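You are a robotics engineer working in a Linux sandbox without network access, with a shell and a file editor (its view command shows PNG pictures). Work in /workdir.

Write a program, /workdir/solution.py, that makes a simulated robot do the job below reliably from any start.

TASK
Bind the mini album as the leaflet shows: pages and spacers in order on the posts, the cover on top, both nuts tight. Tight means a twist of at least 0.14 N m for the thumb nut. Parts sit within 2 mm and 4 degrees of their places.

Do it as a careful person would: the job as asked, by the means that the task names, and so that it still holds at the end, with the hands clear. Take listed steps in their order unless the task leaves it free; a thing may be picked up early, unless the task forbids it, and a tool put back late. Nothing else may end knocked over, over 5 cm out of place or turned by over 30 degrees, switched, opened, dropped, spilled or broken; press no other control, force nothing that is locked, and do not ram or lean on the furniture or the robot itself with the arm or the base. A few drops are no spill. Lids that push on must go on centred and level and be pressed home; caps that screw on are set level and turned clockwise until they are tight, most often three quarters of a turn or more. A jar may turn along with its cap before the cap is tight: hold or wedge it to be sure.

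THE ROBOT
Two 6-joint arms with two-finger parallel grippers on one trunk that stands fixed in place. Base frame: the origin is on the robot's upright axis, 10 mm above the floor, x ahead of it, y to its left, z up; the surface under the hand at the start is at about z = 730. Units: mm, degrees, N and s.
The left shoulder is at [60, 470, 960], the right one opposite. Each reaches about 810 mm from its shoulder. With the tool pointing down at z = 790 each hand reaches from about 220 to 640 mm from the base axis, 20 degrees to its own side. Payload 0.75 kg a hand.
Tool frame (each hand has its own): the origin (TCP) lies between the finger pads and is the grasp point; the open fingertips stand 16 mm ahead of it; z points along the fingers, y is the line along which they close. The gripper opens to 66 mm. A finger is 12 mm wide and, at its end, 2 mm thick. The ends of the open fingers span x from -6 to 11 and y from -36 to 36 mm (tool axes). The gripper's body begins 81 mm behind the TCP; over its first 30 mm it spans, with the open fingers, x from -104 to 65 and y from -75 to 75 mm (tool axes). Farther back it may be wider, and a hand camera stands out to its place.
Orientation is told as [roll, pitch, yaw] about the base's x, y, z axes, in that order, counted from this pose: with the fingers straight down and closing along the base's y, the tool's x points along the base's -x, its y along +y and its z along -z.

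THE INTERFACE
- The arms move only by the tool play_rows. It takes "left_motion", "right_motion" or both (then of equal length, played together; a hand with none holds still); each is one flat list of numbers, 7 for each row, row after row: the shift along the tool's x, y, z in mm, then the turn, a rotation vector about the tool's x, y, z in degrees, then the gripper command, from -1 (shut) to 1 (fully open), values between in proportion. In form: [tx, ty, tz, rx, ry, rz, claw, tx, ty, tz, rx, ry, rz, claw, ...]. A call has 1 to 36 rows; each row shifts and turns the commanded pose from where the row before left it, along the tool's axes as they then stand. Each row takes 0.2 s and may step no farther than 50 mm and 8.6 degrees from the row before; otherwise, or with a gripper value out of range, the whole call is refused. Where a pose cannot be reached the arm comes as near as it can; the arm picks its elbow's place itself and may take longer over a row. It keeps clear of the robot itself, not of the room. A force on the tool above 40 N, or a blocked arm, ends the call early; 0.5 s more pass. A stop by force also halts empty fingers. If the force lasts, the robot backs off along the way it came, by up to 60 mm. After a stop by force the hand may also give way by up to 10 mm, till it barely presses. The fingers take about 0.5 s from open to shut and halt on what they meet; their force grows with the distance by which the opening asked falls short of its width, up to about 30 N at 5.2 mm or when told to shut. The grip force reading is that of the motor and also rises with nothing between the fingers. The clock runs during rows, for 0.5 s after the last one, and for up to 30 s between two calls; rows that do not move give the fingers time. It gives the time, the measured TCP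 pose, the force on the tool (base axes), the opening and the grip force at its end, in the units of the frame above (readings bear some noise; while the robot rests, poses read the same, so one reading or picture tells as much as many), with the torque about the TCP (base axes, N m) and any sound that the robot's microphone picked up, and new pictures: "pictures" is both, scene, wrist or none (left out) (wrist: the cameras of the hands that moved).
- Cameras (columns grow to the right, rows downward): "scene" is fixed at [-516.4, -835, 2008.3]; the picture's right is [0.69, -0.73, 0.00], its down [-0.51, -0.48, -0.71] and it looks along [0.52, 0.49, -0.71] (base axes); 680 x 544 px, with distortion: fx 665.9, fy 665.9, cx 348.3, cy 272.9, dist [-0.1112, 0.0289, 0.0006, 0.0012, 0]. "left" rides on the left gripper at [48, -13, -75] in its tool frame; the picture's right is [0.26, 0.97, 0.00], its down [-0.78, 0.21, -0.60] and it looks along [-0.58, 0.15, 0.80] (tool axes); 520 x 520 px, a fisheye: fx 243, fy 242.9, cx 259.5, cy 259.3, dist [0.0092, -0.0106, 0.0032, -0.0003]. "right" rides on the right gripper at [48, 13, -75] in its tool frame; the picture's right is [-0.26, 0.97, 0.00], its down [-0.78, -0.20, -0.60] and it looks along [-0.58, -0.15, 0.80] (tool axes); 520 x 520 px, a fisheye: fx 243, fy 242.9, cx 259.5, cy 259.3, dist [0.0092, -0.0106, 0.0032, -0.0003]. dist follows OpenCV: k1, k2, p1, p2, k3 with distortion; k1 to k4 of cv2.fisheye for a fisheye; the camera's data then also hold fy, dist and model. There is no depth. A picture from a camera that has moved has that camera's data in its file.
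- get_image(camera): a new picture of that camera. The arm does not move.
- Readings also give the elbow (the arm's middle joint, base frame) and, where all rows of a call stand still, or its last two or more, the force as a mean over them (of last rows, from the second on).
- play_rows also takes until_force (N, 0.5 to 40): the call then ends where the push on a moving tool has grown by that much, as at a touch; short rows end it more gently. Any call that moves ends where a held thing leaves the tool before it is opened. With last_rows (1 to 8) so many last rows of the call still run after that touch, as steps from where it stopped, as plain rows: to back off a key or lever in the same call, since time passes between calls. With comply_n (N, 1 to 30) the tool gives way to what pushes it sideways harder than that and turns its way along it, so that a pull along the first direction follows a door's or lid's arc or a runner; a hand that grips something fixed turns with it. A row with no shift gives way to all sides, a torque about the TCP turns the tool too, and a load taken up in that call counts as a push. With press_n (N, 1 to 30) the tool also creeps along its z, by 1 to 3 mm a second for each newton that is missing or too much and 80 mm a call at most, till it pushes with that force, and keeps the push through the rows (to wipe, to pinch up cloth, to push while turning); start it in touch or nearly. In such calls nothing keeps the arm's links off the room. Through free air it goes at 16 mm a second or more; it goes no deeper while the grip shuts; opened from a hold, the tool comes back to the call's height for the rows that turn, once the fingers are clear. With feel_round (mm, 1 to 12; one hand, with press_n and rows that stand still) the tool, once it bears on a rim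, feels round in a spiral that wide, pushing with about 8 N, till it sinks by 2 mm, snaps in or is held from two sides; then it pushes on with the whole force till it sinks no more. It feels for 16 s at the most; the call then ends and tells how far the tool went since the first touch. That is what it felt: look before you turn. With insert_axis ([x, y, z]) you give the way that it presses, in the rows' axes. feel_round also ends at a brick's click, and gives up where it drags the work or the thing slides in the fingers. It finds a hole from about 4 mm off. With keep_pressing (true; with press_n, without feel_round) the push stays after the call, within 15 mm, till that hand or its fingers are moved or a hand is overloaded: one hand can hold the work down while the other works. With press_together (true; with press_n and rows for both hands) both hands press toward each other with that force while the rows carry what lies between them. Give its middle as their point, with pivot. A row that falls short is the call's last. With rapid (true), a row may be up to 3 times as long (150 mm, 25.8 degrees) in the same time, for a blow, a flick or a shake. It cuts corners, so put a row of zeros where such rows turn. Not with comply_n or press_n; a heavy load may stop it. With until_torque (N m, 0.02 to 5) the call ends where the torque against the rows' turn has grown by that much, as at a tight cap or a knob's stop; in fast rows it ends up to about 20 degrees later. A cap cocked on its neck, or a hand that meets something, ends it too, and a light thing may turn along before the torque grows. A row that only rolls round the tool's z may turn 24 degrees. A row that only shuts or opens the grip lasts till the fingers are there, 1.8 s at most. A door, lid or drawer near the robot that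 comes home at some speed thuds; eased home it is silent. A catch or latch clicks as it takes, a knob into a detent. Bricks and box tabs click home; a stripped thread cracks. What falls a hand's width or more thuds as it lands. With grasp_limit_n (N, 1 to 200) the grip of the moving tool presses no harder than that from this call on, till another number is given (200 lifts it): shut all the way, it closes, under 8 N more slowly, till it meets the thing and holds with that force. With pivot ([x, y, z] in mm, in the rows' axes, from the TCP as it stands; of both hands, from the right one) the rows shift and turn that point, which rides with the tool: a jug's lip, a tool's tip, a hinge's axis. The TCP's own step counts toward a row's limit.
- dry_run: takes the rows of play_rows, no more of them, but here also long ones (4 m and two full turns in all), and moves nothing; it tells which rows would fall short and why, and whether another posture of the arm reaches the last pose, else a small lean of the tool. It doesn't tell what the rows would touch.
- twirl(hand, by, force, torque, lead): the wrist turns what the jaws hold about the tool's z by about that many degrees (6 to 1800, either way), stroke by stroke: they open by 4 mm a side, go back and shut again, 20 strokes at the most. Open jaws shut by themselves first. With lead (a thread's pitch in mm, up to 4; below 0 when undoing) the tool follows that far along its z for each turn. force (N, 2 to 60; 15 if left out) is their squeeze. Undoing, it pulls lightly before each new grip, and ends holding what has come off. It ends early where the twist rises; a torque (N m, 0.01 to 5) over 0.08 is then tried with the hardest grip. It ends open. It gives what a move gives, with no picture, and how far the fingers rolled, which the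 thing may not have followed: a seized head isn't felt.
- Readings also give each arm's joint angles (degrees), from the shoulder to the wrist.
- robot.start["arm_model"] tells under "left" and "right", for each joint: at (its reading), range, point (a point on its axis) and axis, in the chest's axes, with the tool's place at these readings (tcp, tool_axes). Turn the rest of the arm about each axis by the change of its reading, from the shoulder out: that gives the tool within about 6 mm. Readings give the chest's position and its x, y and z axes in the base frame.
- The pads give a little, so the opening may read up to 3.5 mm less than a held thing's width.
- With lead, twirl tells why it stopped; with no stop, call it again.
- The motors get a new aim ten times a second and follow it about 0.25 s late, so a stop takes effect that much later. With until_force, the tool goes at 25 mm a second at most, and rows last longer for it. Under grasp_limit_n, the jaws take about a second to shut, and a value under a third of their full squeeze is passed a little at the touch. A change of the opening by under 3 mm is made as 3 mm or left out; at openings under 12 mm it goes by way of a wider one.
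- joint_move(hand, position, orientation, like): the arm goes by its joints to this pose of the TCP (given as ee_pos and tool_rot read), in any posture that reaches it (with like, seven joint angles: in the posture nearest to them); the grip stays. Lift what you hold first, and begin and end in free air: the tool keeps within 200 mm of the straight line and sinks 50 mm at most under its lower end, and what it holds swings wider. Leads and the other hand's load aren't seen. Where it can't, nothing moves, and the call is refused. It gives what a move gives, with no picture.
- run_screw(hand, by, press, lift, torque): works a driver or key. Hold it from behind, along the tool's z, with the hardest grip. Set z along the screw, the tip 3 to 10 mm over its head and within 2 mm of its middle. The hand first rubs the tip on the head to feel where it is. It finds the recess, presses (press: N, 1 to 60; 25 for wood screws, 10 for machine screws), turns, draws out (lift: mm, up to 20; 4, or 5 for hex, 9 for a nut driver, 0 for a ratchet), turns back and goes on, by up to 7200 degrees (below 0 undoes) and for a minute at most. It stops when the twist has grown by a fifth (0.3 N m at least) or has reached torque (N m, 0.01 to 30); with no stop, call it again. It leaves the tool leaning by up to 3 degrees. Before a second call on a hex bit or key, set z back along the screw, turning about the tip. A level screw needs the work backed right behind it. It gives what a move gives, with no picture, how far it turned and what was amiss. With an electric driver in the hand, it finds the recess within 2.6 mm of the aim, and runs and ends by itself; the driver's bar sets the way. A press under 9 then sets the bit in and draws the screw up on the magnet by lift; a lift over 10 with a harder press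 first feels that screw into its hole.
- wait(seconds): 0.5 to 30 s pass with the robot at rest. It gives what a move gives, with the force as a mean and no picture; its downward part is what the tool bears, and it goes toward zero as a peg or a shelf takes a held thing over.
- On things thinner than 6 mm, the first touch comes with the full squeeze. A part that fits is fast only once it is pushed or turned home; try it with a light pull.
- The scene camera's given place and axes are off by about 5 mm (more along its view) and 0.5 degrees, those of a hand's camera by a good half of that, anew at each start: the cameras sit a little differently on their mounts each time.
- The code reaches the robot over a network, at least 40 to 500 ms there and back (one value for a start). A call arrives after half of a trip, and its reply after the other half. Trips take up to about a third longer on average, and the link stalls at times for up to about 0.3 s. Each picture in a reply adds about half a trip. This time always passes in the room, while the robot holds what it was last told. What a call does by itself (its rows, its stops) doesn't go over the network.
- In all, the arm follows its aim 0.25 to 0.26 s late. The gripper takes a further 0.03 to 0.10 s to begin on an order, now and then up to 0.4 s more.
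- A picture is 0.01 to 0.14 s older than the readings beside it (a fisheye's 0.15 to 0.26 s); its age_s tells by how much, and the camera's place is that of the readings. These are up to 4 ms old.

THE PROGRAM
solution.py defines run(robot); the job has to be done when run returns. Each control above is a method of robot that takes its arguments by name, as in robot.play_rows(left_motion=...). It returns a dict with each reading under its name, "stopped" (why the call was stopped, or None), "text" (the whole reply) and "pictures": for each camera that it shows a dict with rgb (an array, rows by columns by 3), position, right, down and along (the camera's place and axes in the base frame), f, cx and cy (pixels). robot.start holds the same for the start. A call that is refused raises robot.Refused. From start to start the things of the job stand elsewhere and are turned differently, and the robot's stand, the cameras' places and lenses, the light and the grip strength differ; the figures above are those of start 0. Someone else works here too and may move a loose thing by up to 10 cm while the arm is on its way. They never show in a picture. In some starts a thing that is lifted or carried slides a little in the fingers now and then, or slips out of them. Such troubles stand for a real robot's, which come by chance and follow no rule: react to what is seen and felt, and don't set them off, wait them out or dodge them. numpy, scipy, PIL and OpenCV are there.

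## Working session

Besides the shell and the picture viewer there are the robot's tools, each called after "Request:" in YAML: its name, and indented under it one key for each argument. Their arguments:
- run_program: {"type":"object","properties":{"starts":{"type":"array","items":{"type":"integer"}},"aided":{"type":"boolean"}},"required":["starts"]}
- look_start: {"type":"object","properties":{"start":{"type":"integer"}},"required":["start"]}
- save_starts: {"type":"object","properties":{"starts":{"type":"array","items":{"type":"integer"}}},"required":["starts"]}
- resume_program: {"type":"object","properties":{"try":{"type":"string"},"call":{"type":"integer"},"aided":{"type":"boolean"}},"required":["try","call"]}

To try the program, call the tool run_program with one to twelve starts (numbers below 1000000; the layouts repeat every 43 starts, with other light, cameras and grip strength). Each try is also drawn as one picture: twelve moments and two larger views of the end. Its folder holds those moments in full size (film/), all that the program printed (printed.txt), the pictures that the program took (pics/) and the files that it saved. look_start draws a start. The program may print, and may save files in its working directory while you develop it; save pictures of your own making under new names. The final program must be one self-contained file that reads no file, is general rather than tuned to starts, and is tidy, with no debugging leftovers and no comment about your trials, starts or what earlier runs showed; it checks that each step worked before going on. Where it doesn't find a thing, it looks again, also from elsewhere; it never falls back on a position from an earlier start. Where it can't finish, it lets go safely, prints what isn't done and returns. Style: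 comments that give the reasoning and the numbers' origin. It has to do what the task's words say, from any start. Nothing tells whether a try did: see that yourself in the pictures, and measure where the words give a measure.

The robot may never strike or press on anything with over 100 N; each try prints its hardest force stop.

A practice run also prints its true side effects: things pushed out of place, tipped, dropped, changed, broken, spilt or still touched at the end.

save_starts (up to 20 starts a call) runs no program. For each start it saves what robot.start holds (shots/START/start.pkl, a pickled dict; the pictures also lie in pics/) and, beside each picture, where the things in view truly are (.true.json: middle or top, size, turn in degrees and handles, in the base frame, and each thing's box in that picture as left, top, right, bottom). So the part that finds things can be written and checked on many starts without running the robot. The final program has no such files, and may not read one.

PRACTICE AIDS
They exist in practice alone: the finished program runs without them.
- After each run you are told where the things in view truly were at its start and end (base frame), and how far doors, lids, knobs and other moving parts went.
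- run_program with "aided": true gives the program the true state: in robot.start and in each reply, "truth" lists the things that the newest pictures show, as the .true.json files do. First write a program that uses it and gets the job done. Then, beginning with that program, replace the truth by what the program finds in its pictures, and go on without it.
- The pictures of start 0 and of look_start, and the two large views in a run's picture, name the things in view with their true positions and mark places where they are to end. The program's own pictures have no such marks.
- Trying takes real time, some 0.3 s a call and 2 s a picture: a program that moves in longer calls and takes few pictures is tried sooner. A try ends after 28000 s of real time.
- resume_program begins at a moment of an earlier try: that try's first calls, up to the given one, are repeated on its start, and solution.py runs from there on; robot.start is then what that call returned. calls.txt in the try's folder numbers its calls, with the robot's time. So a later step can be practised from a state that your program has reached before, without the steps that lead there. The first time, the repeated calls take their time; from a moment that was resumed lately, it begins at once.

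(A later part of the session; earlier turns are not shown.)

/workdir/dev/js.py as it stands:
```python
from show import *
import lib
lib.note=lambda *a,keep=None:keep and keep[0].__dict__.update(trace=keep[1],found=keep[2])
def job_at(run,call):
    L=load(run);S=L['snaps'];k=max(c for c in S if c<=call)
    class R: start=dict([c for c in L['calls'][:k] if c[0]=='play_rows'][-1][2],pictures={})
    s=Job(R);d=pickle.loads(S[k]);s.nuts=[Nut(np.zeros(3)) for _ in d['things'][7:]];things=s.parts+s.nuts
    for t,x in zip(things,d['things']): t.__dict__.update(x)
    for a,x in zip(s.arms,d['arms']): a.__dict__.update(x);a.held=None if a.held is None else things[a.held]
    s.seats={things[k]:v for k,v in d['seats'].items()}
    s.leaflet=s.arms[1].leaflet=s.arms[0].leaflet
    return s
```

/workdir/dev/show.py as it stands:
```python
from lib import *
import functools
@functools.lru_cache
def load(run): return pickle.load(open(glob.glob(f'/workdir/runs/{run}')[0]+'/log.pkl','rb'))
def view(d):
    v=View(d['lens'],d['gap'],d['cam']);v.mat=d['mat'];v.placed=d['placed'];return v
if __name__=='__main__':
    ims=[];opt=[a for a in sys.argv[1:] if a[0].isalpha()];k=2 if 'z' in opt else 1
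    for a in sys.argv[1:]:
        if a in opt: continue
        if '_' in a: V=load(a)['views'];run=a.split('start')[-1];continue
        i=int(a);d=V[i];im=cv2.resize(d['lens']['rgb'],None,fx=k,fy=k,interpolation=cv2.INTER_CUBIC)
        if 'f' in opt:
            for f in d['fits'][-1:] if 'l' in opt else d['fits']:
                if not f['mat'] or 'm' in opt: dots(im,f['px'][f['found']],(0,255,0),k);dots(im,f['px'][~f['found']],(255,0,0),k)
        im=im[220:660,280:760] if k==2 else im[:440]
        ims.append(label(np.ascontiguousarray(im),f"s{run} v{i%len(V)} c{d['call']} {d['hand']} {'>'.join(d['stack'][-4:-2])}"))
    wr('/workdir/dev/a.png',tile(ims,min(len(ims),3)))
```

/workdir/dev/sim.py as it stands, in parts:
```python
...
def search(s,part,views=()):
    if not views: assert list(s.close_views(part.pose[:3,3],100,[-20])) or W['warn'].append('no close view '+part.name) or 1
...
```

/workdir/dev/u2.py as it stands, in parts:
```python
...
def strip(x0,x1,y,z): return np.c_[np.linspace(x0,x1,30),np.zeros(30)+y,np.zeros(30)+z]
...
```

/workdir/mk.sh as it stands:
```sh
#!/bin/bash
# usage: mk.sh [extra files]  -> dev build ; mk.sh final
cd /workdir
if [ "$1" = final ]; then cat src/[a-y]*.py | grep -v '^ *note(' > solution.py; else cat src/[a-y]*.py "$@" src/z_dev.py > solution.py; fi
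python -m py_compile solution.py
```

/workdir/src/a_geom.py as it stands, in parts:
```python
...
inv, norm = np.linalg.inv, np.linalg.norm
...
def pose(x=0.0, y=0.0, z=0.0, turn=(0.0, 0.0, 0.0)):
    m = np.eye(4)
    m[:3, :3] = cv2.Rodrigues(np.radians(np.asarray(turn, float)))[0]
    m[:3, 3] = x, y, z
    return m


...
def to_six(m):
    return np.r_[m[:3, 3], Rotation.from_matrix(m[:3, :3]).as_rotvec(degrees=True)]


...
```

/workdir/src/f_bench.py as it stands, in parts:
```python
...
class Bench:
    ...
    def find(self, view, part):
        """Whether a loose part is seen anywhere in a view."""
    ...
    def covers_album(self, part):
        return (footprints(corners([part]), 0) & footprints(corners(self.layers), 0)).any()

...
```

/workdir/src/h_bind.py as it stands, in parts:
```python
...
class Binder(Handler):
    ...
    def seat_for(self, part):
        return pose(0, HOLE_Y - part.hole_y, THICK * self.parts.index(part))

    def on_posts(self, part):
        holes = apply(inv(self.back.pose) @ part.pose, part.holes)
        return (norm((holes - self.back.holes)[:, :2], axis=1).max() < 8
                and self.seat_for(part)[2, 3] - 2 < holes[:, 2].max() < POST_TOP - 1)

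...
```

```bash
cd /workdir/dev && grep -n "rake\|examine" ../runs/061_start37/notes.txt | cut -c1-170; cat res.py; cat drop.py; python - <<'E'
from js import *
s=job_at('060_start32',84);V=load('060_start32')['views'];y=s.parts[3]
for i in (34,35,36,40):
    y.pose=s.back.pose@s.seat_for(y)@pose(7,4,0);t=time.time()
    print(s.find(view(V[i]),y),to_six(inv(s.back.pose)@y.pose),s.on_posts(y),s.covers_album(y),round(time.time()-t,1))
E
```

```text
50:[c43 v19]   examine 3 [-132.75  215.93   -2.49] [0.01 0.05 1.  ] 1.07
52:[c43 v19] # rake
55:[c47 v21]   rake -36.37 left second spacer 30.00 [-182.06  176.52    9.89   -5.24    9.07   59.84] [-116.24  138.52    9.89   -5.24    9.07   59.84]
59:[c55 v25]   rake at [ 1.62  1.75  0.5   0.19 -0.14 -0.42] [-0.  0. -0.  0. -0.  0.]
60:[c56 v25]   rake to [-1.09  2.59 -1.05  0.3   0.03  0.06]
62:[c65 v30]   examine 3 [-74.29 182.88  -2.68] [-0.04  0.03  1.  ] 1.31
178:[c191 v80]   examine 3 [-180.57 -109.11    6.61] [-0.   -0.11  0.99] 1.42
253:[c264 v99]   examine 3 [ -8.36 187.2   -3.21] [0.03 0.08 1.  ] 1.28
261:[c277 v106]   examine 3 [ 56.24 -39.4    6.4 ] [ 0.12 -0.08  0.99] 1.47

class Enough(BaseException): pass
def run(robot):
    job = restore(Job(robot), STATE)
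    for a in job.arms:
        a.read(robot.start); a.forget_aim(); a.held = None; a.parked = False; a.claw = a.gap / 33 - 1
    n = len(job.seats)
    al = job.add_layer
    def add_layer(p):
        al(p)
        if len(job.seats) >= n + MORE: raise Enough
    job.add_layer = add_layer
    for _ in range(8):
        try: job.recover(); job.work(); break
        except Enough: break
        except (Trouble, robot.Refused) as error:
            note('TROUBLE', error, [f.name for f in traceback.extract_tb(error.__traceback__)]); job.setbacks += 1
MORE = 1


# ======== DEV: forced drops
_DR = dict(at=None, n=0, rnd=None)
_close0, _play0 = Handler.close, Arm.play
def _close(self, arm, thing, width, **o):
    _close0(self, arm, thing, width, **o)
    if _DR['rnd'] is None: _DR['rnd'] = np.random.default_rng(int(abs(sum(arm.robot.start['left_ee_pos'])) * 10) + SEED)
    r = _DR['rnd']
    _DR['at'] = arm.reply['time'] + r.uniform(2, 10) if thing not in self.nuts_on and _DR['n'] < 6 and r.random() < 0.5 else None
def _play(self, rows, picture=False, **o):
    if self.held and _DR['at'] and self.claw == -1 and len(rows):
        k = max(0, int((_DR['at'] - self.reply['time'] - 0.5) / 0.2))
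        if k < len(rows):
            _DR['at'] = None; _DR['n'] += 1
            wide = (self.gap + 7) / 33 - 1
            rows = list(rows[:k]) + [[*r[:6], wide] for r in (list(rows[k:]) + self.rest(3))[:3]] + self.rest(4)
            _play0(self, rows)
            note('DROP', self.held.name, to_six(self.tip @ self.in_hand))
            self.forget_aim()
            raise Trouble('drop')
    _play0(self, rows, picture, **o)
Handler.close, Arm.play = _close, _play
SEED = 0
True [-25.95  57.91  10.67  11.68   4.26  -0.6 ] False True 1.1
True [-25.86  57.97  10.51  11.63   4.33  -0.57] False True 1.0
True [-25.88  57.96  10.39  11.22   4.27  -0.58] False True 1.1
True [-25.87  58.    10.43  11.63   4.36  -0.59] False True 1.0
```

```bash
cd /workdir && sed -i 's/^SEED = .*/SEED = 7/' dev/drop.py && ./mk.sh dev/drop.py
```

```text
(no output)
```

Request:
run_program:
  starts: [3,8,14,21,27,38]

```text
start 3: the program ran to its end; ended at 786 s after 373 calls; force stops 0; side effects: none; picture: runs/062_start3/film.png
truly, at the start (base frame, mm): album back cover middle [454.0, 17.0, 773.0], turned -98.0 degrees; album page middle [471.0, -193.0, 761.0], turned -98.0 degrees; spacer strip middle [363.0, 236.0, 759.0], turned -98.0 degrees; album page middle [439.0, 226.0, 761.0], turned -98.0 degrees; spacer strip middle [306.0, -170.0, 759.0], turned -98.0 degrees; album page middle [528.0, 213.0, 759.0], turned -98.0 degrees; album front cover middle [386.0, -181.0, 759.0], turned -98.0 degrees; thumb nut middle [261.0, -69.0, 756.0], turned -134.0 degrees; thumb nut middle [527.0, -195.0, 756.0], turned -22.0 degrees; album project board middle [394.0, 25.0, 749.0], turned -98.0 degrees; tree layer middle [456.0, -579.0, 799.0], turned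 -98.0 degrees; battery light bar middle [410.0, -573.0, 757.0], turned -98.0 degrees
truly, at the end (base frame, mm): album back cover middle [262.0, 14.0, 765.0], turned -104.0 degrees; album page middle [259.0, 14.0, 755.0], turned -104.0 degrees; album page middle [259.0, 14.0, 762.0], turned -104.0 degrees; album page middle [259.0, 14.0, 766.0], turned -104.0 degrees; album front cover middle [262.0, 14.0, 769.0], turned -104.0 degrees; thumb nut middle [293.0, 63.0, 777.0], turned 166.0 degrees; thumb nut middle [266.0, -44.0, 777.0], turned 14.0 degrees; tree layer middle [456.0, -579.0, 799.0], turned -98.0 degrees; battery light bar middle [410.0, -573.0, 757.0], turned -98.0 degrees; scalloped mount middle [503.0, -586.0, 800.0], turned -98.0 degrees; grass layer middle [554.0, -593.0, 800.0], turned -98.0 degrees; sky layer middle [598.0, -599.0, 799.0], turned -98.0 degrees; album project board middle [394.0, 25.0, 749.0], turned -98.0 degrees
Trying again: drop.
Trying again: a nut is not where it was.
Trying again: drop.
Trying again: drop.
Trying again: drop.
Trying again: drop.
Trying again: drop.
The album is bound and both nuts are tight.

start 8: the program ran to its end; ended at 370 s after 168 calls; force stops 1, the hardest at 40 N; side effects: none; picture: runs/062_start8/film.png
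truly, at the start (base frame, mm): album back cover middle [450.0, 30.0, 771.0], turned -98.0 degrees; album page middle [466.0, -180.0, 759.0], turned -98.0 degrees; spacer strip middle [361.0, 250.0, 757.0], turned -98.0 degrees; album page middle [437.0, 239.0, 759.0], turned -98.0 degrees; spacer strip middle [301.0, -156.0, 757.0], turned -98.0 degrees; album page middle [526.0, 226.0, 757.0], turned -98.0 degrees; album front cover middle [380.0, -167.0, 757.0], turned -98.0 degrees; thumb nut middle [276.0, 20.0, 755.0], turned 69.0 degrees; thumb nut middle [582.0, 51.0, 746.0], turned -79.0 degrees; album project board middle [390.0, 38.0, 747.0], turned -98.0 degrees
truly, at the end (base frame, mm): album back cover middle [267.0, 35.0, 763.0], turned -95.0 degrees; album page middle [263.0, 36.0, 754.0], turned -95.0 degrees; spacer strip middle [307.0, 78.0, 749.0], turned -88.0 degrees; album page middle [264.0, 36.0, 760.0], turned -95.0 degrees; spacer strip middle [285.0, 34.0, 755.0], turned -95.0 degrees; album page middle [526.0, 226.0, 757.0], turned -98.0 degrees; album front cover middle [380.0, -167.0, 757.0], turned -98.0 degrees; thumb nut middle [316.0, 195.0, 755.0], turned 77.0 degrees; tree layer middle [456.0, -549.0, 798.0], turned -97.0 degrees; battery light bar middle [409.0, -543.0, 756.0], turned -97.0 degrees; scalloped mount middle [503.0, -555.0, 798.0], turned -97.0 degrees; grass layer middle [554.0, -561.0, 798.0], turned -97.0 degrees; sky layer middle [598.0, -567.0, 798.0], turned -97.0 degrees; album project board middle [391.0, 38.0, 747.0], turned -98.0 degrees; light box case middle [453.0, -755.0, 801.0], turned -97.0 degrees
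Trying again: drop.
Trying again: drop.
Trying again: a nut is not where it was.
Trying again: drop.
Trying again: drop.
Trying again: the second spacer is out of reach.
Trying again: the second spacer is out of reach.
Trying again: the second spacer is out of reach.
Trying again: the second spacer is out of reach.
Trying again: the left arm was stopped (stopped in row 1 (left hand): the force on the tool passed its limit at 40 N (the readings are from after the stop)).
Trying again: the fingers did not close on the second spacer (0.0 mm).
Not done: the second spacer is not on the posts; the green page is not on the posts; the front cover is not on the posts; 2 of the 2 nuts not tight; the second spacer is not where it was.

start 14: the program ran to its end; ended at 799 s after 387 calls; force stops 0; side effects: none; picture: runs/062_start14/film.png
truly, at the start (base frame, mm): album back cover middle [509.0, 50.0, 779.0], turned -93.0 degrees; album page middle [544.0, -157.0, 767.0], turned -93.0 degrees; spacer strip middle [401.0, 261.0, 765.0], turned -93.0 degrees; album page middle [477.0, 257.0, 767.0], turned -93.0 degrees; spacer strip middle [378.0, -148.0, 765.0], turned -93.0 degrees; album page middle [567.0, 252.0, 765.0], turned -93.0 degrees; album front cover middle [458.0, -152.0, 765.0], turned -93.0 degrees; thumb nut middle [655.0, 52.0, 753.0], turned 110.0 degrees; thumb nut middle [319.0, 225.0, 762.0], turned -143.0 degrees; album project board middle [449.0, 53.0, 755.0], turned -93.0 degrees
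truly, at the end (base frame, mm): album back cover middle [316.0, -3.0, 771.0], turned -95.0 degrees; album page middle [313.0, -3.0, 762.0], turned -96.0 degrees; spacer strip middle [335.0, -4.0, 769.0], turned -95.0 degrees; album page middle [313.0, -3.0, 768.0], turned -95.0 degrees; spacer strip middle [334.0, -5.0, 763.0], turned -96.0 degrees; album page middle [313.0, -2.0, 772.0], turned -95.0 degrees; album front cover middle [317.0, -3.0, 775.0], turned -95.0 degrees; thumb nut middle [329.0, -59.0, 783.0], turned 84.0 degrees; thumb nut middle [339.0, 50.0, 783.0], turned 162.0 degrees; battery light bar middle [495.0, -535.0, 764.0], turned -93.0 degrees; tree layer middle [542.0, -538.0, 806.0], turned -93.0 degrees; scalloped mount middle [590.0, -540.0, 806.0], turned -93.0 degrees; grass layer middle [641.0, -543.0, 806.0], turned -93.0 degrees; sky layer middle [686.0, -546.0, 806.0], turned -93.0 degrees; album project board middle [450.0, 53.0, 755.0], turned -93.0 degrees; light box case middle [555.0, -744.0, 809.0], turned -93.0 degrees
Trying again: drop.
Trying again: drop.
Trying again: drop.
Trying again: drop.
Trying again: drop.
Trying again: drop.
Trying again: the yellow page is not where it was.
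The album is bound and both nuts are tight.

start 21: the program ran to its end; ended at 964 s after 397 calls; force stops 1, the hardest at 50 N; side effects: none; picture: runs/062_start21/film.png
truly, at the start (base frame, mm): album back cover middle [506.0, -33.0, 779.0], turned -89.0 degrees; album page middle [557.0, -237.0, 767.0], turned -89.0 degrees; spacer strip middle [381.0, 169.0, 765.0], turned -89.0 degrees; album page middle [458.0, 171.0, 767.0], turned -89.0 degrees; spacer strip middle [391.0, -240.0, 765.0], turned -89.0 degrees; album page middle [548.0, 173.0, 765.0], turned -89.0 degrees; album front cover middle [470.0, -239.0, 765.0], turned -89.0 degrees; thumb nut middle [381.0, -119.0, 763.0], turned 159.0 degrees; thumb nut middle [313.0, -109.0, 763.0], turned 157.0 degrees; album project board middle [446.0, -34.0, 755.0], turned -89.0 degrees
truly, at the end (base frame, mm): album back cover middle [327.0, 1.0, 771.0], turned -90.0 degrees; album page middle [323.0, 1.0, 762.0], turned -90.0 degrees; album page middle [323.0, 1.0, 768.0], turned -90.0 degrees; album page middle [323.0, 1.0, 773.0], turned -90.0 degrees; album front cover middle [327.0, 1.0, 776.0], turned -90.0 degrees; thumb nut middle [345.0, -54.0, 784.0], turned -153.0 degrees; thumb nut middle [345.0, 56.0, 784.0], turned 157.0 degrees; battery light bar middle [517.0, -621.0, 764.0], turned -90.0 degrees; tree layer middle [564.0, -621.0, 806.0], turned -90.0 degrees; scalloped mount middle [612.0, -621.0, 806.0], turned -90.0 degrees; grass layer middle [663.0, -621.0, 806.0], turned -90.0 degrees; album project board middle [446.0, -34.0, 755.0], turned -89.0 degrees
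Trying again: drop.
Trying again: the right arm was stopped (stopped in row 4 (right hand): the force on the tool passed its limit at 50 N (the readings are from after the stop)).
Trying again: drop.
Trying again: drop.
Trying again: drop.
Trying again: drop.
The album is bound and both nuts are tight.

start 27: the program ran to its end; ended at 1032 s after 433 calls; force stops 0; side effects: none; picture: runs/062_start27/film.png
truly, at the start (base frame, mm): album back cover middle [340.0, 195.0, 770.0], turned -90.0 degrees; album page middle [548.0, -239.0, 766.0], turned -95.0 degrees; spacer strip middle [419.0, 184.0, 764.0], turned -95.0 degrees; album page middle [495.0, 177.0, 766.0], turned -95.0 degrees; spacer strip middle [382.0, -224.0, 764.0], turned -95.0 degrees; album page middle [585.0, 169.0, 764.0], turned -95.0 degrees; album front cover middle [462.0, -231.0, 764.0], turned -95.0 degrees; thumb nut middle [375.0, 61.0, 762.0], turned 142.0 degrees; thumb nut middle [606.0, -226.0, 762.0], turned 172.0 degrees; album project board middle [460.0, -25.0, 754.0], turned -95.0 degrees
truly, at the end (base frame, mm): album page middle [336.0, 10.0, 761.0], turned -97.0 degrees; album page middle [336.0, 9.0, 767.0], turned -97.0 degrees; album page middle [336.0, 10.0, 772.0], turned -97.0 degrees; album front cover middle [340.0, 9.0, 774.0], turned -97.0 degrees; thumb nut middle [365.0, 61.0, 783.0], turned 56.0 degrees; thumb nut middle [350.0, -48.0, 783.0], turned -121.0 degrees; battery light bar middle [518.0, -615.0, 763.0], turned -93.0 degrees; tree layer middle [564.0, -617.0, 805.0], turned -93.0 degrees; scalloped mount middle [612.0, -620.0, 805.0], turned -93.0 degrees; grass layer middle [663.0, -623.0, 805.0], turned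 -93.0 degrees; album project board middle [461.0, -25.0, 754.0], turned -95.0 degrees
Trying again: drop.
Trying again: drop.
Trying again: drop.
Trying again: drop.
Trying again: the album is not where it was.
Trying again: drop.
Trying again: drop.
Trying again: a nut is not where it was.
The album is bound and both nuts are tight.

start 38: the program ran to its end; ended at 466 s after 154 calls; force stops 0; side effects: al back on the floor; picture: runs/062_start38/film.png
truly, at the start (base frame, mm): album back cover middle [536.0, 146.0, 775.0], turned -79.0 degrees; album page middle [620.0, -47.0, 763.0], turned -79.0 degrees; spacer strip middle [380.0, 325.0, 761.0], turned -79.0 degrees; album page middle [455.0, 339.0, 763.0], turned -79.0 degrees; spacer strip middle [456.0, -78.0, 761.0], turned -79.0 degrees; album page middle [544.0, 356.0, 761.0], turned -79.0 degrees; album front cover middle [535.0, -63.0, 761.0], turned -79.0 degrees; thumb nut middle [347.0, 114.0, 758.0], turned -10.0 degrees; thumb nut middle [367.0, 205.0, 758.0], turned -158.0 degrees; album project board middle [477.0, 134.0, 751.0], turned -79.0 degrees
truly, at the end (base frame, mm): album page middle [438.0, 108.0, 755.0], turned -80.0 degrees; spacer strip middle [380.0, 325.0, 761.0], turned -79.0 degrees; album page middle [455.0, 339.0, 763.0], turned -79.0 degrees; spacer strip middle [456.0, -78.0, 761.0], turned -79.0 degrees; album page middle [544.0, 356.0, 761.0], turned -79.0 degrees; album front cover middle [535.0, -63.0, 761.0], turned -79.0 degrees; thumb nut middle [367.0, 205.0, 758.0], turned -158.0 degrees; battery light bar middle [633.0, -419.0, 760.0], turned -79.0 degrees; album project board middle [477.0, 134.0, 751.0], turned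 -79.0 degrees; tree layer middle [679.0, -410.0, 802.0], turned -79.0 degrees; scalloped mount middle [726.0, -401.0, 802.0], turned -79.0 degrees
Trying again: the fingers did not close on the blue page (0.0 mm).
Trying again: the right arm was stopped (stopped in row 4 (right hand): the held thing left the tool).
Trying again: drop.
Trying again: the back cover was not found.
Trying again: the back cover was not found.
Trying again: the back cover was not found.
Trying again: the back cover was not found.
Not done: the blue page is not on the posts; the first spacer is not on the posts; the yellow page is not on the posts; the second spacer is not on the posts; the green page is not on the posts; the front cover is not on the posts; 2 of the 2 nuts not tight; the back cover was not found.
```

```bash
cd /workdir/dev && grep -v "regrasp\|holder\|stroke\|stops so far" ../runs/062_start38/notes.txt | cut -c1-190 | sed -n '12,100p'
```

```text
[c4 v1]   spot [  -3.61 -131.51    7.  ] 0.49 0.54 306.75
[c4 v1]   spot [  -4.67 -130.55    7.  ] 1.00 0.58 433.61
[c4 v1]   spot [-90.59 -94.84   7.  ] 0.97 0.49 503.75
[c4 v1]   nuts [(array([-90.09, -95.29,   7.  ]), np.float64(1.21)), (array([  -4.67, -130.55,    7.  ]), np.float64(0.72))]
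[c4 v1] # lay_back_cover
[c4 v1] site [ 116. -120.    0.] 570.00 [ 116. -120.    0.] 570.00 780.70 [-0.85 61.29  8.    0.    0.   -0.04]
[c4 v1]   plan back cover 14.70 ('left', array([ 1.82, 61.28,  5.88, -0.  , -8.  , -0.04]), array([ 116., -120.,    0.,    0.,    0.,    0.]))
[c6 v2]   locate back cover 0.86 0.89 134.72 [ 0.59 -1.37 -0.01 -0.01 -0.11 -0.05]
[c7 v3]   locate back cover 0.84 0.86 136.59 [ 0.14  0.03 -0.11 -0.06 -0.03  0.03]
[c8 v3]   at [ 1.46  0.19  0.89 -0.09  0.06 -0.19]
[c9 v4]   held 0.85 0.90 [ 1.06  1.02  0.    0.43 -0.34  0.05]
[c11 v5]   held 0.84 0.79 [ 0.14  0.03  0.07 -0.03  0.09  0.02]
[c14 v6]   locate back cover 0.80 0.78 121.86 [ 0.21 -0.11 -0.16  0.03 -0.02 -0.07]
[c14 v6]   locate back cover 0.85 0.80 127.54 [-0.12  0.03 -0.51  0.89 -0.34  0.02]
[c14 v6]   locate back cover 0.85 0.80 127.53 [-0.12  0.03 -0.51  0.9  -0.34  0.02]
[c14 v6]   find back cover 0.85 0.80 127.90 [ 116.62 -118.95   -0.69    0.92   -0.37   -0.16]
[c14 v6] site [ 116. -120.    0.] 570.00 [ 116. -120.    0.] 570.00 569.49 [ 116.74 -118.98    0.      0.      0.     -0.19]
[c14 v6] # add_layer
[c14 v6]   plan blue page inf None
[c14 v6]   plan blue page 370.71 ('right', array([255.75,  83.43,   8.  ,  23.49, -23.52,  87.68]), array([  8., -52.,   0.,   0.,   0.,   0.]))
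[c16 v7]   locate blue page 0.97 0.89 138.84 [ 0.21 -0.45  0.   -0.01  0.07  0.26]
[c17 v8]   locate blue page 0.74 0.67 66.74 [-0.21  0.28 -0.05  0.03  0.04  0.03]
[c17 v8]   locate blue page 0.83 0.79 74.67 [-0.26 -1.28  1.22  2.04  0.26  0.52]
[c22 v8]   at [ 1.15  1.4  -0.1   0.1  -0.18 -0.2 ]
[c23 v8] TROUBLE the fingers did not close on the blue page (0.0 mm) ['run', 'work', 'g', 'add_layer', 'bring_layer', 'relay', 'carry', 'pick', '_close', 'close']
[c25 v9]   locate blue page 0.19 0.13 43.17 [37.93 -8.94  0.07 -0.01  0.05  5.37]
[c25 v9]   locate blue page 0.97 0.95 204.07 [-12.63 -12.3    0.89  -3.09  -0.1    8.84]
[c27 v10]   locate back cover 0.88 0.78 121.04 [-0.07 -0.01 -0.04 -0.   -0.02  0.02]
[c27 v10] # lay_back_cover
[c27 v10] site [ 116. -120.    0.] 570.79 [ 116. -120.    0.] 570.79 570.03 [ 116.67 -118.99    0.      0.      0.     -0.16]
[c27 v10] # add_layer
[c27 v10]   plan blue page inf None
[c27 v10]   plan blue page 396.65 ('right', array([246.85,  78.61,   7.66,  36.31, -30.7 ,  94.59]), array([  8., -52.,   0.,   0.,   0.,   0.]))
[c29 v11]   locate blue page 0.93 0.92 154.08 [-0.64 -0.01  0.25 -0.02  0.08  0.14]
[c30 v12]   locate blue page 0.84 0.67 71.34 [-0.22  0.71  0.01 -0.01  0.02 -0.43]
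[c34 v12]   at [ 1.37 -0.31 -0.63  0.03  0.07 -0.31]
[c37 v13]    !! play_rows stopped in row 4 (right hand): the held thing left the tool; the commanded pose is now the measured one {'stopped in row 4 (right hand)': 'the held thing left the t
[c37 v13] TROUBLE the right arm was stopped (stopped in row 4 (right hand): the held thing left the tool) ['run', 'work', 'g', 'add_layer', 'bring_layer', 'relay', 'carry', 'put', 'travel', 
[c38 v14]   locate blue page 0.44 0.35 89.82 [-5.65  7.86  0.12  0.07  0.    2.48]
[c38 v14]   locate blue page 0.99 0.98 209.14 [ 2.74 -0.08  7.93 -0.12  0.39  2.85]
[c40 v15]   locate back cover 0.90 0.81 123.89 [-0.01  0.02 -0.08 -0.   -0.02  0.01]
[c40 v15] # lay_back_cover
[c40 v15] site [ 116. -120.    0.] 570.95 [ 116. -120.    0.] 570.95 570.19 [ 116.66 -118.97    0.      0.      0.     -0.16]
[c40 v15] # add_layer
[c40 v15]   plan blue page inf None
[c40 v15]   plan blue page 413.88 ('right', array([249.39,  81.84,   7.82,  31.96, -25.81,  98.38]), array([ 12., -44.,   0.,   0.,   0.,   0.]))
[c42 v16]   locate blue page 0.94 0.83 141.70 [-0.18 -0.36  0.32 -0.05  0.08 -0.43]
[c43 v17]   locate blue page 0.76 0.74 63.89 [-0.18 -0.18 -0.12  0.04  0.09 -0.03]
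[c43 v17]   locate blue page 0.79 0.76 66.40 [ 0.05 -0.77  1.19  0.09  1.11  0.36]
[c43 v17]   locate blue page 0.78 0.76 65.88 [ 0.06 -0.66  1.2   0.1   1.13  0.28]
[c47 v17]   at [-0.34  0.42  0.16 -0.13  0.13 -0.11]
[c51 v19] DROP blue page [ 11.88 -41.95   7.22   0.27   0.17  -0.34]
[c51 v19] TROUBLE drop ['run', 'work', 'g', 'add_layer', 'bring_layer', 'relay', 'carry', 'put', 'move', 'follow', 'send', '_play']
[c54 v20]   locate blue page 1.00 0.99 228.75 [-0.47  2.35  0.24 -0.03 -0.1  -0.71]
[c55 v21]   locate back cover 0.05 0.05 7.28 [ 5.27 -7.42 -0.03  0.    0.01  0.39]
[c55 v21]   locate back cover 0.08 0.03 10.24 [ -7.67 -15.77  18.3    4.03  -8.06 -12.4 ]
[c55 v21]   locate back cover 0.08 0.03 10.99 [ 6.06 -2.28 -0.34 10.35 -0.02  0.21]
[c55 v21]   find back cover 0.40 0.36 53.85 [ 74.14  19.71   8.61   4.55   4.56 -89.52]
[c57 v21]    !! play_rows None {'heard': 'thud, thud'}
[c57 v22]   locate back cover 0.05 0.03 7.07 [ -1.65 -12.55  -0.     0.    -0.   -11.29]
[c57 v22]   locate back cover 0.06 0.07 8.66 [ -6.81 -18.96  14.04  -9.46   1.75  -5.03]
[c57 v22]   locate back cover 0.20 0.05 26.39 [ -5.38 -22.32  26.64   3.32  -1.06   2.4 ]
[c57 v22]   find back cover 0.34 0.47 22.58 [-204.48    1.68   13.03   -2.28   -2.67   -2.42]
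[c58 v23]   locate back cover 0.09 0.04 10.54 [ 2.47  1.26 -0.    0.    0.    1.58]
[c58 v23]   locate back cover 0.19 0.03 22.07 [-0.79 -0.84 -0.69 -5.39  0.13  0.27]
[c58 v23]   locate back cover 0.10 0.03 11.99 [-1.66 -1.42  6.69 -5.84  3.09  1.98]
[c58 v23]   find back cover 0.61 0.44 48.44 [109.61 182.67   3.09  -2.58  -9.78  -7.12]
[c59 v24]   locate back cover 0.09 0.04 3.38 [ 0.6  -1.45 -0.   -0.    0.    0.68]
[c59 v24]   locate back cover 0.07 0.04 2.58 [ 0.56 -1.4  -0.04 -0.14  0.03  0.74]
[c59 v24]   locate back cover 0.09 0.09 4.00 [-23.56  -3.47   6.86 -15.12  13.82   3.57]
[c59 v24]   find back cover 0.54 0.30 48.06 [155.76 168.46  14.25 -23.94   2.36 158.88]
[c61 v25]   locate back cover 0.05 0.07 3.65 [-42.84   5.45   0.    -0.    -0.   -10.69]
[c61 v25]   locate back cover 0.31 0.11 15.98 [ 2.81  1.71 -0.11 -5.11  0.29  2.54]
[c61 v25]   locate back cover 0.29 0.10 15.00 [ 1.93 -1.09  0.31 -5.98  0.71  0.02]
[c61 v25]   find back cover 0.37 0.44 45.85 [-20.23  28.46  10.21   1.32   2.5    0.7 ]
[c63 v26]   locate back cover 0.00 0.00 0.00 [ 0.  0.  0.  0. -0.  0.]
[c63 v26]   locate back cover 0.00 0.00 0.00 [ 0.  0.  0.  0. -0.  0.]
[c63 v26]   locate back cover 0.00 0.00 0.00 [ 0.  0.  0.  0. -0.  0.]
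[c63 v26]   find back cover 0.57 0.26 65.06 [126.58 178.72   7.36  -3.24 -13.   -10.88]
[c65 v27]   locate back cover 0.00 0.00 0.00 [-0.   -1.83 -0.   -0.   -0.    1.02]
[c65 v27]   locate back cover 0.00 0.00 0.00 [-0.   -1.74 -0.1  -0.02 -0.04  1.11]
[c65 v27]   locate back cover 0.00 0.00 0.00 [-0.   -1.69 -1.09 -0.27 -0.27  0.94]
[c65 v27]   find back cover 0.31 0.28 42.86 [-180.18   24.78    5.19   -6.67   -0.93   -0.79]
[c67 v28]   locate back cover 0.20 0.04 11.59 [ 1.01 -0.7  -0.    0.    0.   -0.61]
[c67 v28]   locate back cover 0.28 0.05 16.27 [ 2.63  0.2  -1.68  3.18  0.99 -0.7 ]
[c67 v28]   locate back cover 0.28 0.05 16.20 [-0.47 -0.16 -3.41  3.53  0.81 -0.15]
[c67 v28]   find back cover 0.58 0.38 44.45 [147.   166.78  13.46  -3.83  -9.21 -10.19]
[c68 v29]   locate back cover 0.00 0.00 0.00 [-0.  0.  0.  0.  0. -0.]
[c68 v29]   locate back cover 0.00 0.00 0.00 [-0.  0.  0.  0.  0. -0.]
```

View /workdir/runs/062_start38/film.png

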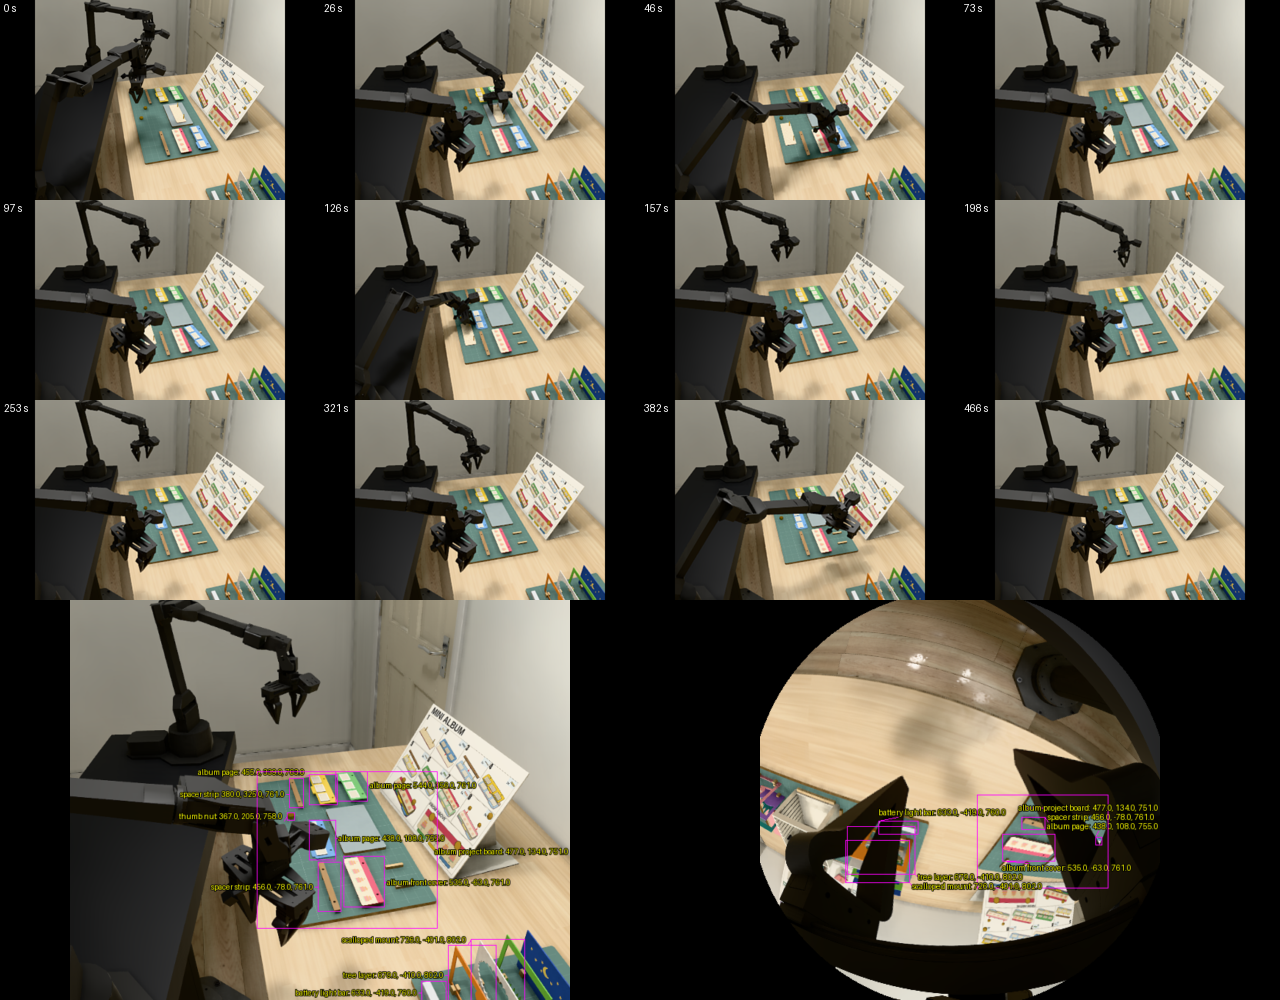

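```bash
cd /workdir/dev && python show.py 062_start38 8 13 19 20 21 22 && python - <<'E'
from show import *
L=load('062_start38')
for i in range(48,58):
    n,k,r=L['calls'][i];h='left' if 'left_motion' in k else 'right';m=np.reshape(k[h+'_motion'],(-1,7))
    print(i+1,r['time'],h,len(m),round(m[-1,6],2),r[h+'_ee_pos'],r[h+'_tool_rot'],r[h+'_finger_gap'],r[h+'_ft_force'],r[h+'_joint angles'])
E
```

```text
49 119.9 right 5 -1.0 [596.6, -100.4, 795.9] [-0.2, -34.9, 22.4] 38.6 [7.4, 6.5, -5.2] [37.2, 52.3, 0.0, 64.9, -17.3, 30.1, 27.3]
50 123.5 right 14 -1.0 [414.9, 50.1, 787.7] [-1.5, -35.6, 11.3] 38.6 [-7.0, -14.5, 2.7] [64.5, 56.8, 0.0, 57.7, -38.5, 50.5, 74.7]
51 126.1 right 7 -1.0 [413.5, 57.2, 773.2] [0.0, -35.6, 10.0] 0.0 [-0.5, -0.9, 2.6] [64.8, 59.4, 0.0, 55.5, -38.5, 49.7, 76.2]
52 128.2 right 7 -1.0 [409.5, 56.2, 822.4] [-0.9, -34.8, 10.6] 0.0 [0.4, -0.2, -5.4] [65.0, 54.2, 0.0, 55.5, -35.4, 54.8, 71.5]
53 132.1 right 15 -1.0 [350.7, -387.4, 976.8] [1.2, 0.0, 45.5] 0.0 [8.8, 3.3, -0.3] [15.2, -7.9, 0.0, 115.1, 1.0, 73.5, -30.7]
54 135.4 left 13 1.0 [438.2, 101.4, 863.9] [2.8, -0.5, -66.4] 65.5 [-9.3, 9.6, -0.8] [45.2, 39.5, 0.0, 68.0, -2.6, 71.0, -20.4]
55 137.8 left 7 1.0 [377.6, -11.0, 866.3] [2.9, -1.0, -77.7] 65.5 [-9.7, 15.1, -1.7] [57.4, 51.4, 0.0, 45.3, -2.5, 81.4, -19.9]
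56 141.9 left 12 1.0 [358.9, 394.1, 974.5] [2.7, -1.0, -46.0] 65.5 [7.8, -2.5, 0.1] [15.4, -8.4, 0.0, 116.2, -1.9, 70.1, -29.9]
57 145.7 right 15 1.0 [407.0, 4.7, 891.7] [0.8, -8.3, 69.3] 66.1 [-12.8, -15.5, -2.7] [52.8, 47.9, 0.0, 47.4, 3.2, 77.1, -17.1]
58 148.5 right 7 1.0 [490.9, -68.7, 937.7] [1.0, -9.2, 58.7] 66.1 [-16.5, -14.4, -4.9] [41.8, 46.8, 0.0, 40.8, 3.6, 84.0, -17.2]
```

View /workdir/dev/a.png

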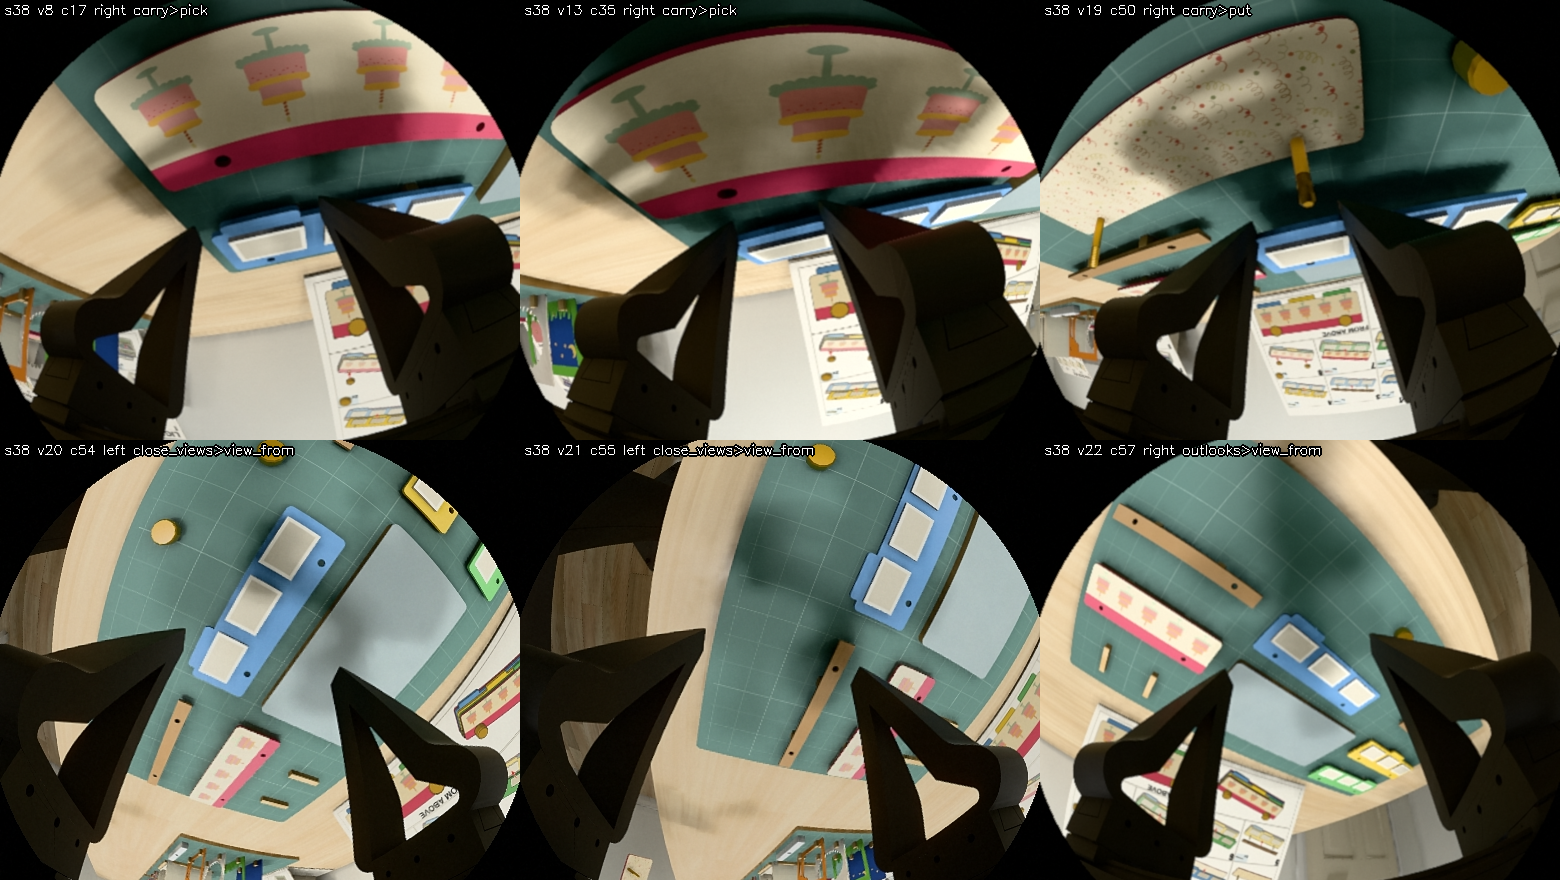

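```bash
cd /workdir/dev && cat > tabs.py <<'E'
import glob,re,sys,numpy as np
for f in sorted(glob.glob('/workdir/runs/'+(sys.argv[1] if len(sys.argv)>1 else '0[4-9]*')+'/notes.txt')):
    L=[l for l in open(f) if 'stops so far' not in l]
    for i,l in enumerate(L):
        m=re.search(r"plan (\w+) page (\S+) \('(\w+)', array\(\[(.*?)\]",l)
        if not m: continue
        p=np.array(m[4].split(','),float)
        if 60<p[5]<120 and p[3]>15:
            out=[];loc=None
            for k in L[i+1:i+16]:
                if 'locate' in k and not out: loc=k.split('page')[1].strip()
                if '  at ' in k: out.append('at'+re.sub(r' +',' ',k.split('at')[1].strip())[:20])
                if 'TROUBLE' in k: out.append(k.split('TROUBLE')[1][:70]);break
                if 'plan ' in k: break
            print(f.split('/')[-2],l.split()[0],m[1],m[2][:3],'L%d'%round(np.hypot(p[3],p[4])/1.11),re.sub(r' +',' ',loc or '')[:48],*out)
E
python tabs.py | cut -c1-200; cat ../runs/058_start38/printed.txt
```

```text
041_start15 [c40 blue 185 L30 0.85 0.81 78.73 [-2.12 2.17 4.16 2.82 0.71 0.93] at[-0. -0.58 -0.1 -0.1
041_start18 [c118 green 310 L30 0.96 0.91 91.69 [ 0.05 0.24 0.17 0.11 -0.02 -0.1 at[-1.65 0.88 -1.93 0.
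041_start22 [c17 blue 80. L42 0.65 0.53 56.08 [ 1.71 -1.65 1.24 1.49 0.27 -0.4 at[-0.21 1.2 -0.54 -0.  the blue page is not seen in the fingers ['run', 'work', 'g', 'add_la
041_start22 [c31 blue 78. L37 0.84 0.76 70.92 [-0.14 -1.27 0.25 -3.02 0.06 -0. at[-2.12 1.14 -1.49 -0
042_start17 [c130 green 249 L30 0.80 0.78 75.42 [ 0.02 -0.05 0.67 1.85 -0.3 -0.3 at[-0.83 -0.92 0.49 0.
042_start22 [c16 blue 87. L42 0.62 0.56 51.03 [-0.02 -0.21 0.09 -0. 0.04 0.06] at[ 1.62 0.75 -0.78 -0
048_start22 [c23 blue 87. L42 0.55 0.41 45.37 [-0.14 -1.84 1.08 2.15 -0.31 -0. at[-1.44 1.47 -0.58 0.
054_start58 [c40 blue 232 L30 0.83 0.76 77.14 [-0.06 -0.06 0.48 1.63 0.04 0.06 at[ 0.15 0.58 -0.11 0.
054_start60 [c116 green 379 L30 0.97 0.96 92.34 [-0.04 0.15 0.06 0.09 -0.02 -0.0 at[-2.39 -0.44 -1.89 -
054_start61 [c106 green 373 L30 0.82 0.80 78.48 [ 0.03 -1.28 1.32 2.02 -0.62 -0. at[-1.32 -0.08 -0.01 0
060_start31 [c159 green 360 L30 0.99 0.98 93.69 [-0.02 0.3 0.06 0.11 -0.04 -0.02 at[-1.58 -0.14 -2.49 -
062_start38 [c14 blue 370 L30 0.83 0.79 74.67 [-0.26 -1.28 1.22 2.04 0.26 0.52 at[ 1.15 1.4 -0.1 0.1   the fingers did not close on the blue page (0.0 mm) ['run', 'work', '
062_start38 [c27 blue 396 L43 0.84 0.67 71.34 [-0.22 0.71 0.01 -0.01 0.02 -0.4 at[ 1.37 -0.31 -0.63 0  the right arm was stopped (stopped in row 4 (right hand): the held th
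062_start38 [c40 blue 413 L37 0.78 0.76 65.88 [ 0.06 -0.66 1.2 0.1 1.13 0.28] at[-0.34 0.42 0.16 -0.  drop ['run', 'work', 'g', 'add_layer', 'bring_layer', 'relay', 'carry
Trying again: the fingers did not close on the blue page (0.0 mm).
Trying again: the blue page is not where it was.
The album is bound and both nuts are tight.
```

```bash
cd /workdir/dev && python - <<'E'
from show import *
L=load('062_start38')
for i in list(range(15,24))+list(range(28,37))+list(range(41,49)):
    n,k,r=L['calls'][i];h='left' if 'left_motion' in k else 'right';m=np.reshape(k[h+'_motion'],(-1,7))
    print(i+1,len(m),m[:,:6].sum(0).round(1),round(m[-1,6],2),r[h+'_ee_pos'],r[h+'_tool_rot'],r[h+'_finger_gap'],r[h+'_joint angles'][3])
fs=sorted(glob.glob('/workdir/runs/062_start38/pics/*.png'));print([f.split('/')[-1] for f in fs[6:26]])
E
```

```text
16 16 [-296.8  141.9  216.3    8.7  -25.2   34.6] 0.7 [587.8, -107.8, 810.3] [-0.5, -28.4, 11.0] 56.0 58.2
17 5 [16.2  0.1 28.  -0.2 -0.2 -0.5] 0.7 [589.8, -106.2, 783.4] [-0.4, -29.1, 11.3] 56.0 58.2
18 2 [ 2.   0.3  0.5 -0.4 -0.5 -0.6] 0.7 [586.9, -107.6, 774.0] [-0.3, -29.2, 11.9] 56.0 60.2
19 2 [-0.8  0.7  0.6 -0.2 -0.8  0.1] 0.7 [587.3, -106.8, 773.7] [-0.1, -29.8, 11.8] 56.0 60.5
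20 5 [-11.9  -0.6   8.5  -0.3  -1.7   0.5] 0.7 [599.9, -102.4, 774.8] [0.7, -31.5, 11.3] 56.0 57.3
21 2 [ 1.8 -2.4  0.2  0.3  0.4 -0.1] 0.7 [600.8, -102.5, 774.6] [0.6, -31.9, 11.6] 56.0 57.5
22 2 [ 3.  -2.4  0.   0.4  0.7  0. ] 0.7 [597.9, -103.9, 772.5] [0.3, -31.2, 11.3] 56.0 57.7
23 5 [0. 0. 0. 0. 0. 0.] -1.0 [597.9, -106.8, 771.6] [-0.3, -30.8, 11.7] 0.0 57.7
24 6 [-52.1   4.1 -70.6  -1.1  -2.4   0.6] -1.0 [598.1, -107.2, 828.2] [-0.3, -30.7, 11.7] 0.0 57.0
29 16 [-273.5  142.   229.4    8.1  -37.4   29.3] 0.7 [580.0, -104.8, 810.3] [-1.0, -40.9, 21.1] 56.0 76.5
30 6 [15.5  5.9 24.5 -0.4 -0.9  0. ] 0.7 [582.8, -99.2, 781.4] [-0.6, -41.5, 21.0] 56.0 74.7
31 2 [ 1.2 -1.3  0.8  0.4  0.2  0.4] 0.7 [583.7, -99.3, 781.0] [-0.4, -41.8, 20.5] 56.0 74.7
32 2 [ 1.6 -1.   0.1  0.2  0.4  0.1] 0.7 [583.2, -99.5, 779.8] [-0.4, -41.7, 20.5] 56.0 74.7
33 2 [ 0.7 -1.1 -0.2  0.2  0.2  0.1] 0.7 [582.5, -101.0, 778.6] [-0.4, -41.2, 20.0] 56.0 74.7
34 5 [-3.5 -1.3 13.1  0.1 -0.   0.2] 0.7 [593.8, -97.3, 771.7] [-0.3, -41.2, 20.0] 56.0 70.5
35 5 [0. 0. 0. 0. 0. 0.] -1.0 [594.2, -97.6, 771.3] [-0.5, -41.3, 20.2] 38.6 70.5
36 5 [-37.9   0.6 -35.4  -0.5  -1.9   0.5] -1.0 [595.5, -97.7, 795.9] [-0.4, -41.5, 20.1] 38.6 70.6
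37 15 [128.7 202.8 -66.9   6.4   1.3   6.4] -1.0 [576.6, -82.1, 843.7] [-0.3, -40.8, 18.8] 0.0 71.1
42 16 [-296.7  116.   233.8    6.8  -32.9   24.2] 0.7 [586.7, -106.4, 808.5] [-0.9, -35.0, 23.9] 56.0 69.7
43 5 [15.8  3.3 25.3  0.  -0.5  0.5] 0.7 [587.1, -104.8, 779.1] [-0.5, -35.1, 23.1] 56.0 69.2
44 2 [ 0.3  1.4 -0.2  0.  -0.   0.1] 0.7 [587.0, -102.2, 779.4] [-0.4, -35.3, 23.1] 56.0 68.9
45 2 [ 0.8 -0.9 -0.7  0.1  0.2  0.1] 0.7 [587.3, -101.9, 779.6] [-0.4, -35.5, 23.2] 56.0 68.9
46 2 [ 1.1 -1.  -0.9  0.2  0.3  0.2] 0.7 [586.9, -102.8, 778.9] [-0.4, -35.2, 22.7] 56.0 68.9
47 5 [-3.9 -0.5 13.7 -0.2  0.1  0.1] 0.7 [594.9, -99.6, 772.2] [-0.4, -35.1, 22.8] 56.0 65.2
48 5 [0. 0. 0. 0. 0. 0.] -1.0 [596.4, -100.0, 772.3] [-0.2, -35.1, 22.4] 38.6 64.9
49 5 [-35.4   0.3 -39.8  -0.4  -2.1   0.8] -1.0 [596.6, -100.4, 795.9] [-0.2, -34.9, 22.4] 38.6 64.9
['010_left.png', '012_left.png', '015_left.png', '019_left.png', '022_right.png', '024_right.png', '031_right.png', '034_right.png', '037_left.png', '040_right.png', '041_right.png', '048_right.png', '050_right.png', '052_right.png', '055_left.png', '058_right.png', '059_right.png', '065_right.png', '068_right.png', '073_left.png']
```

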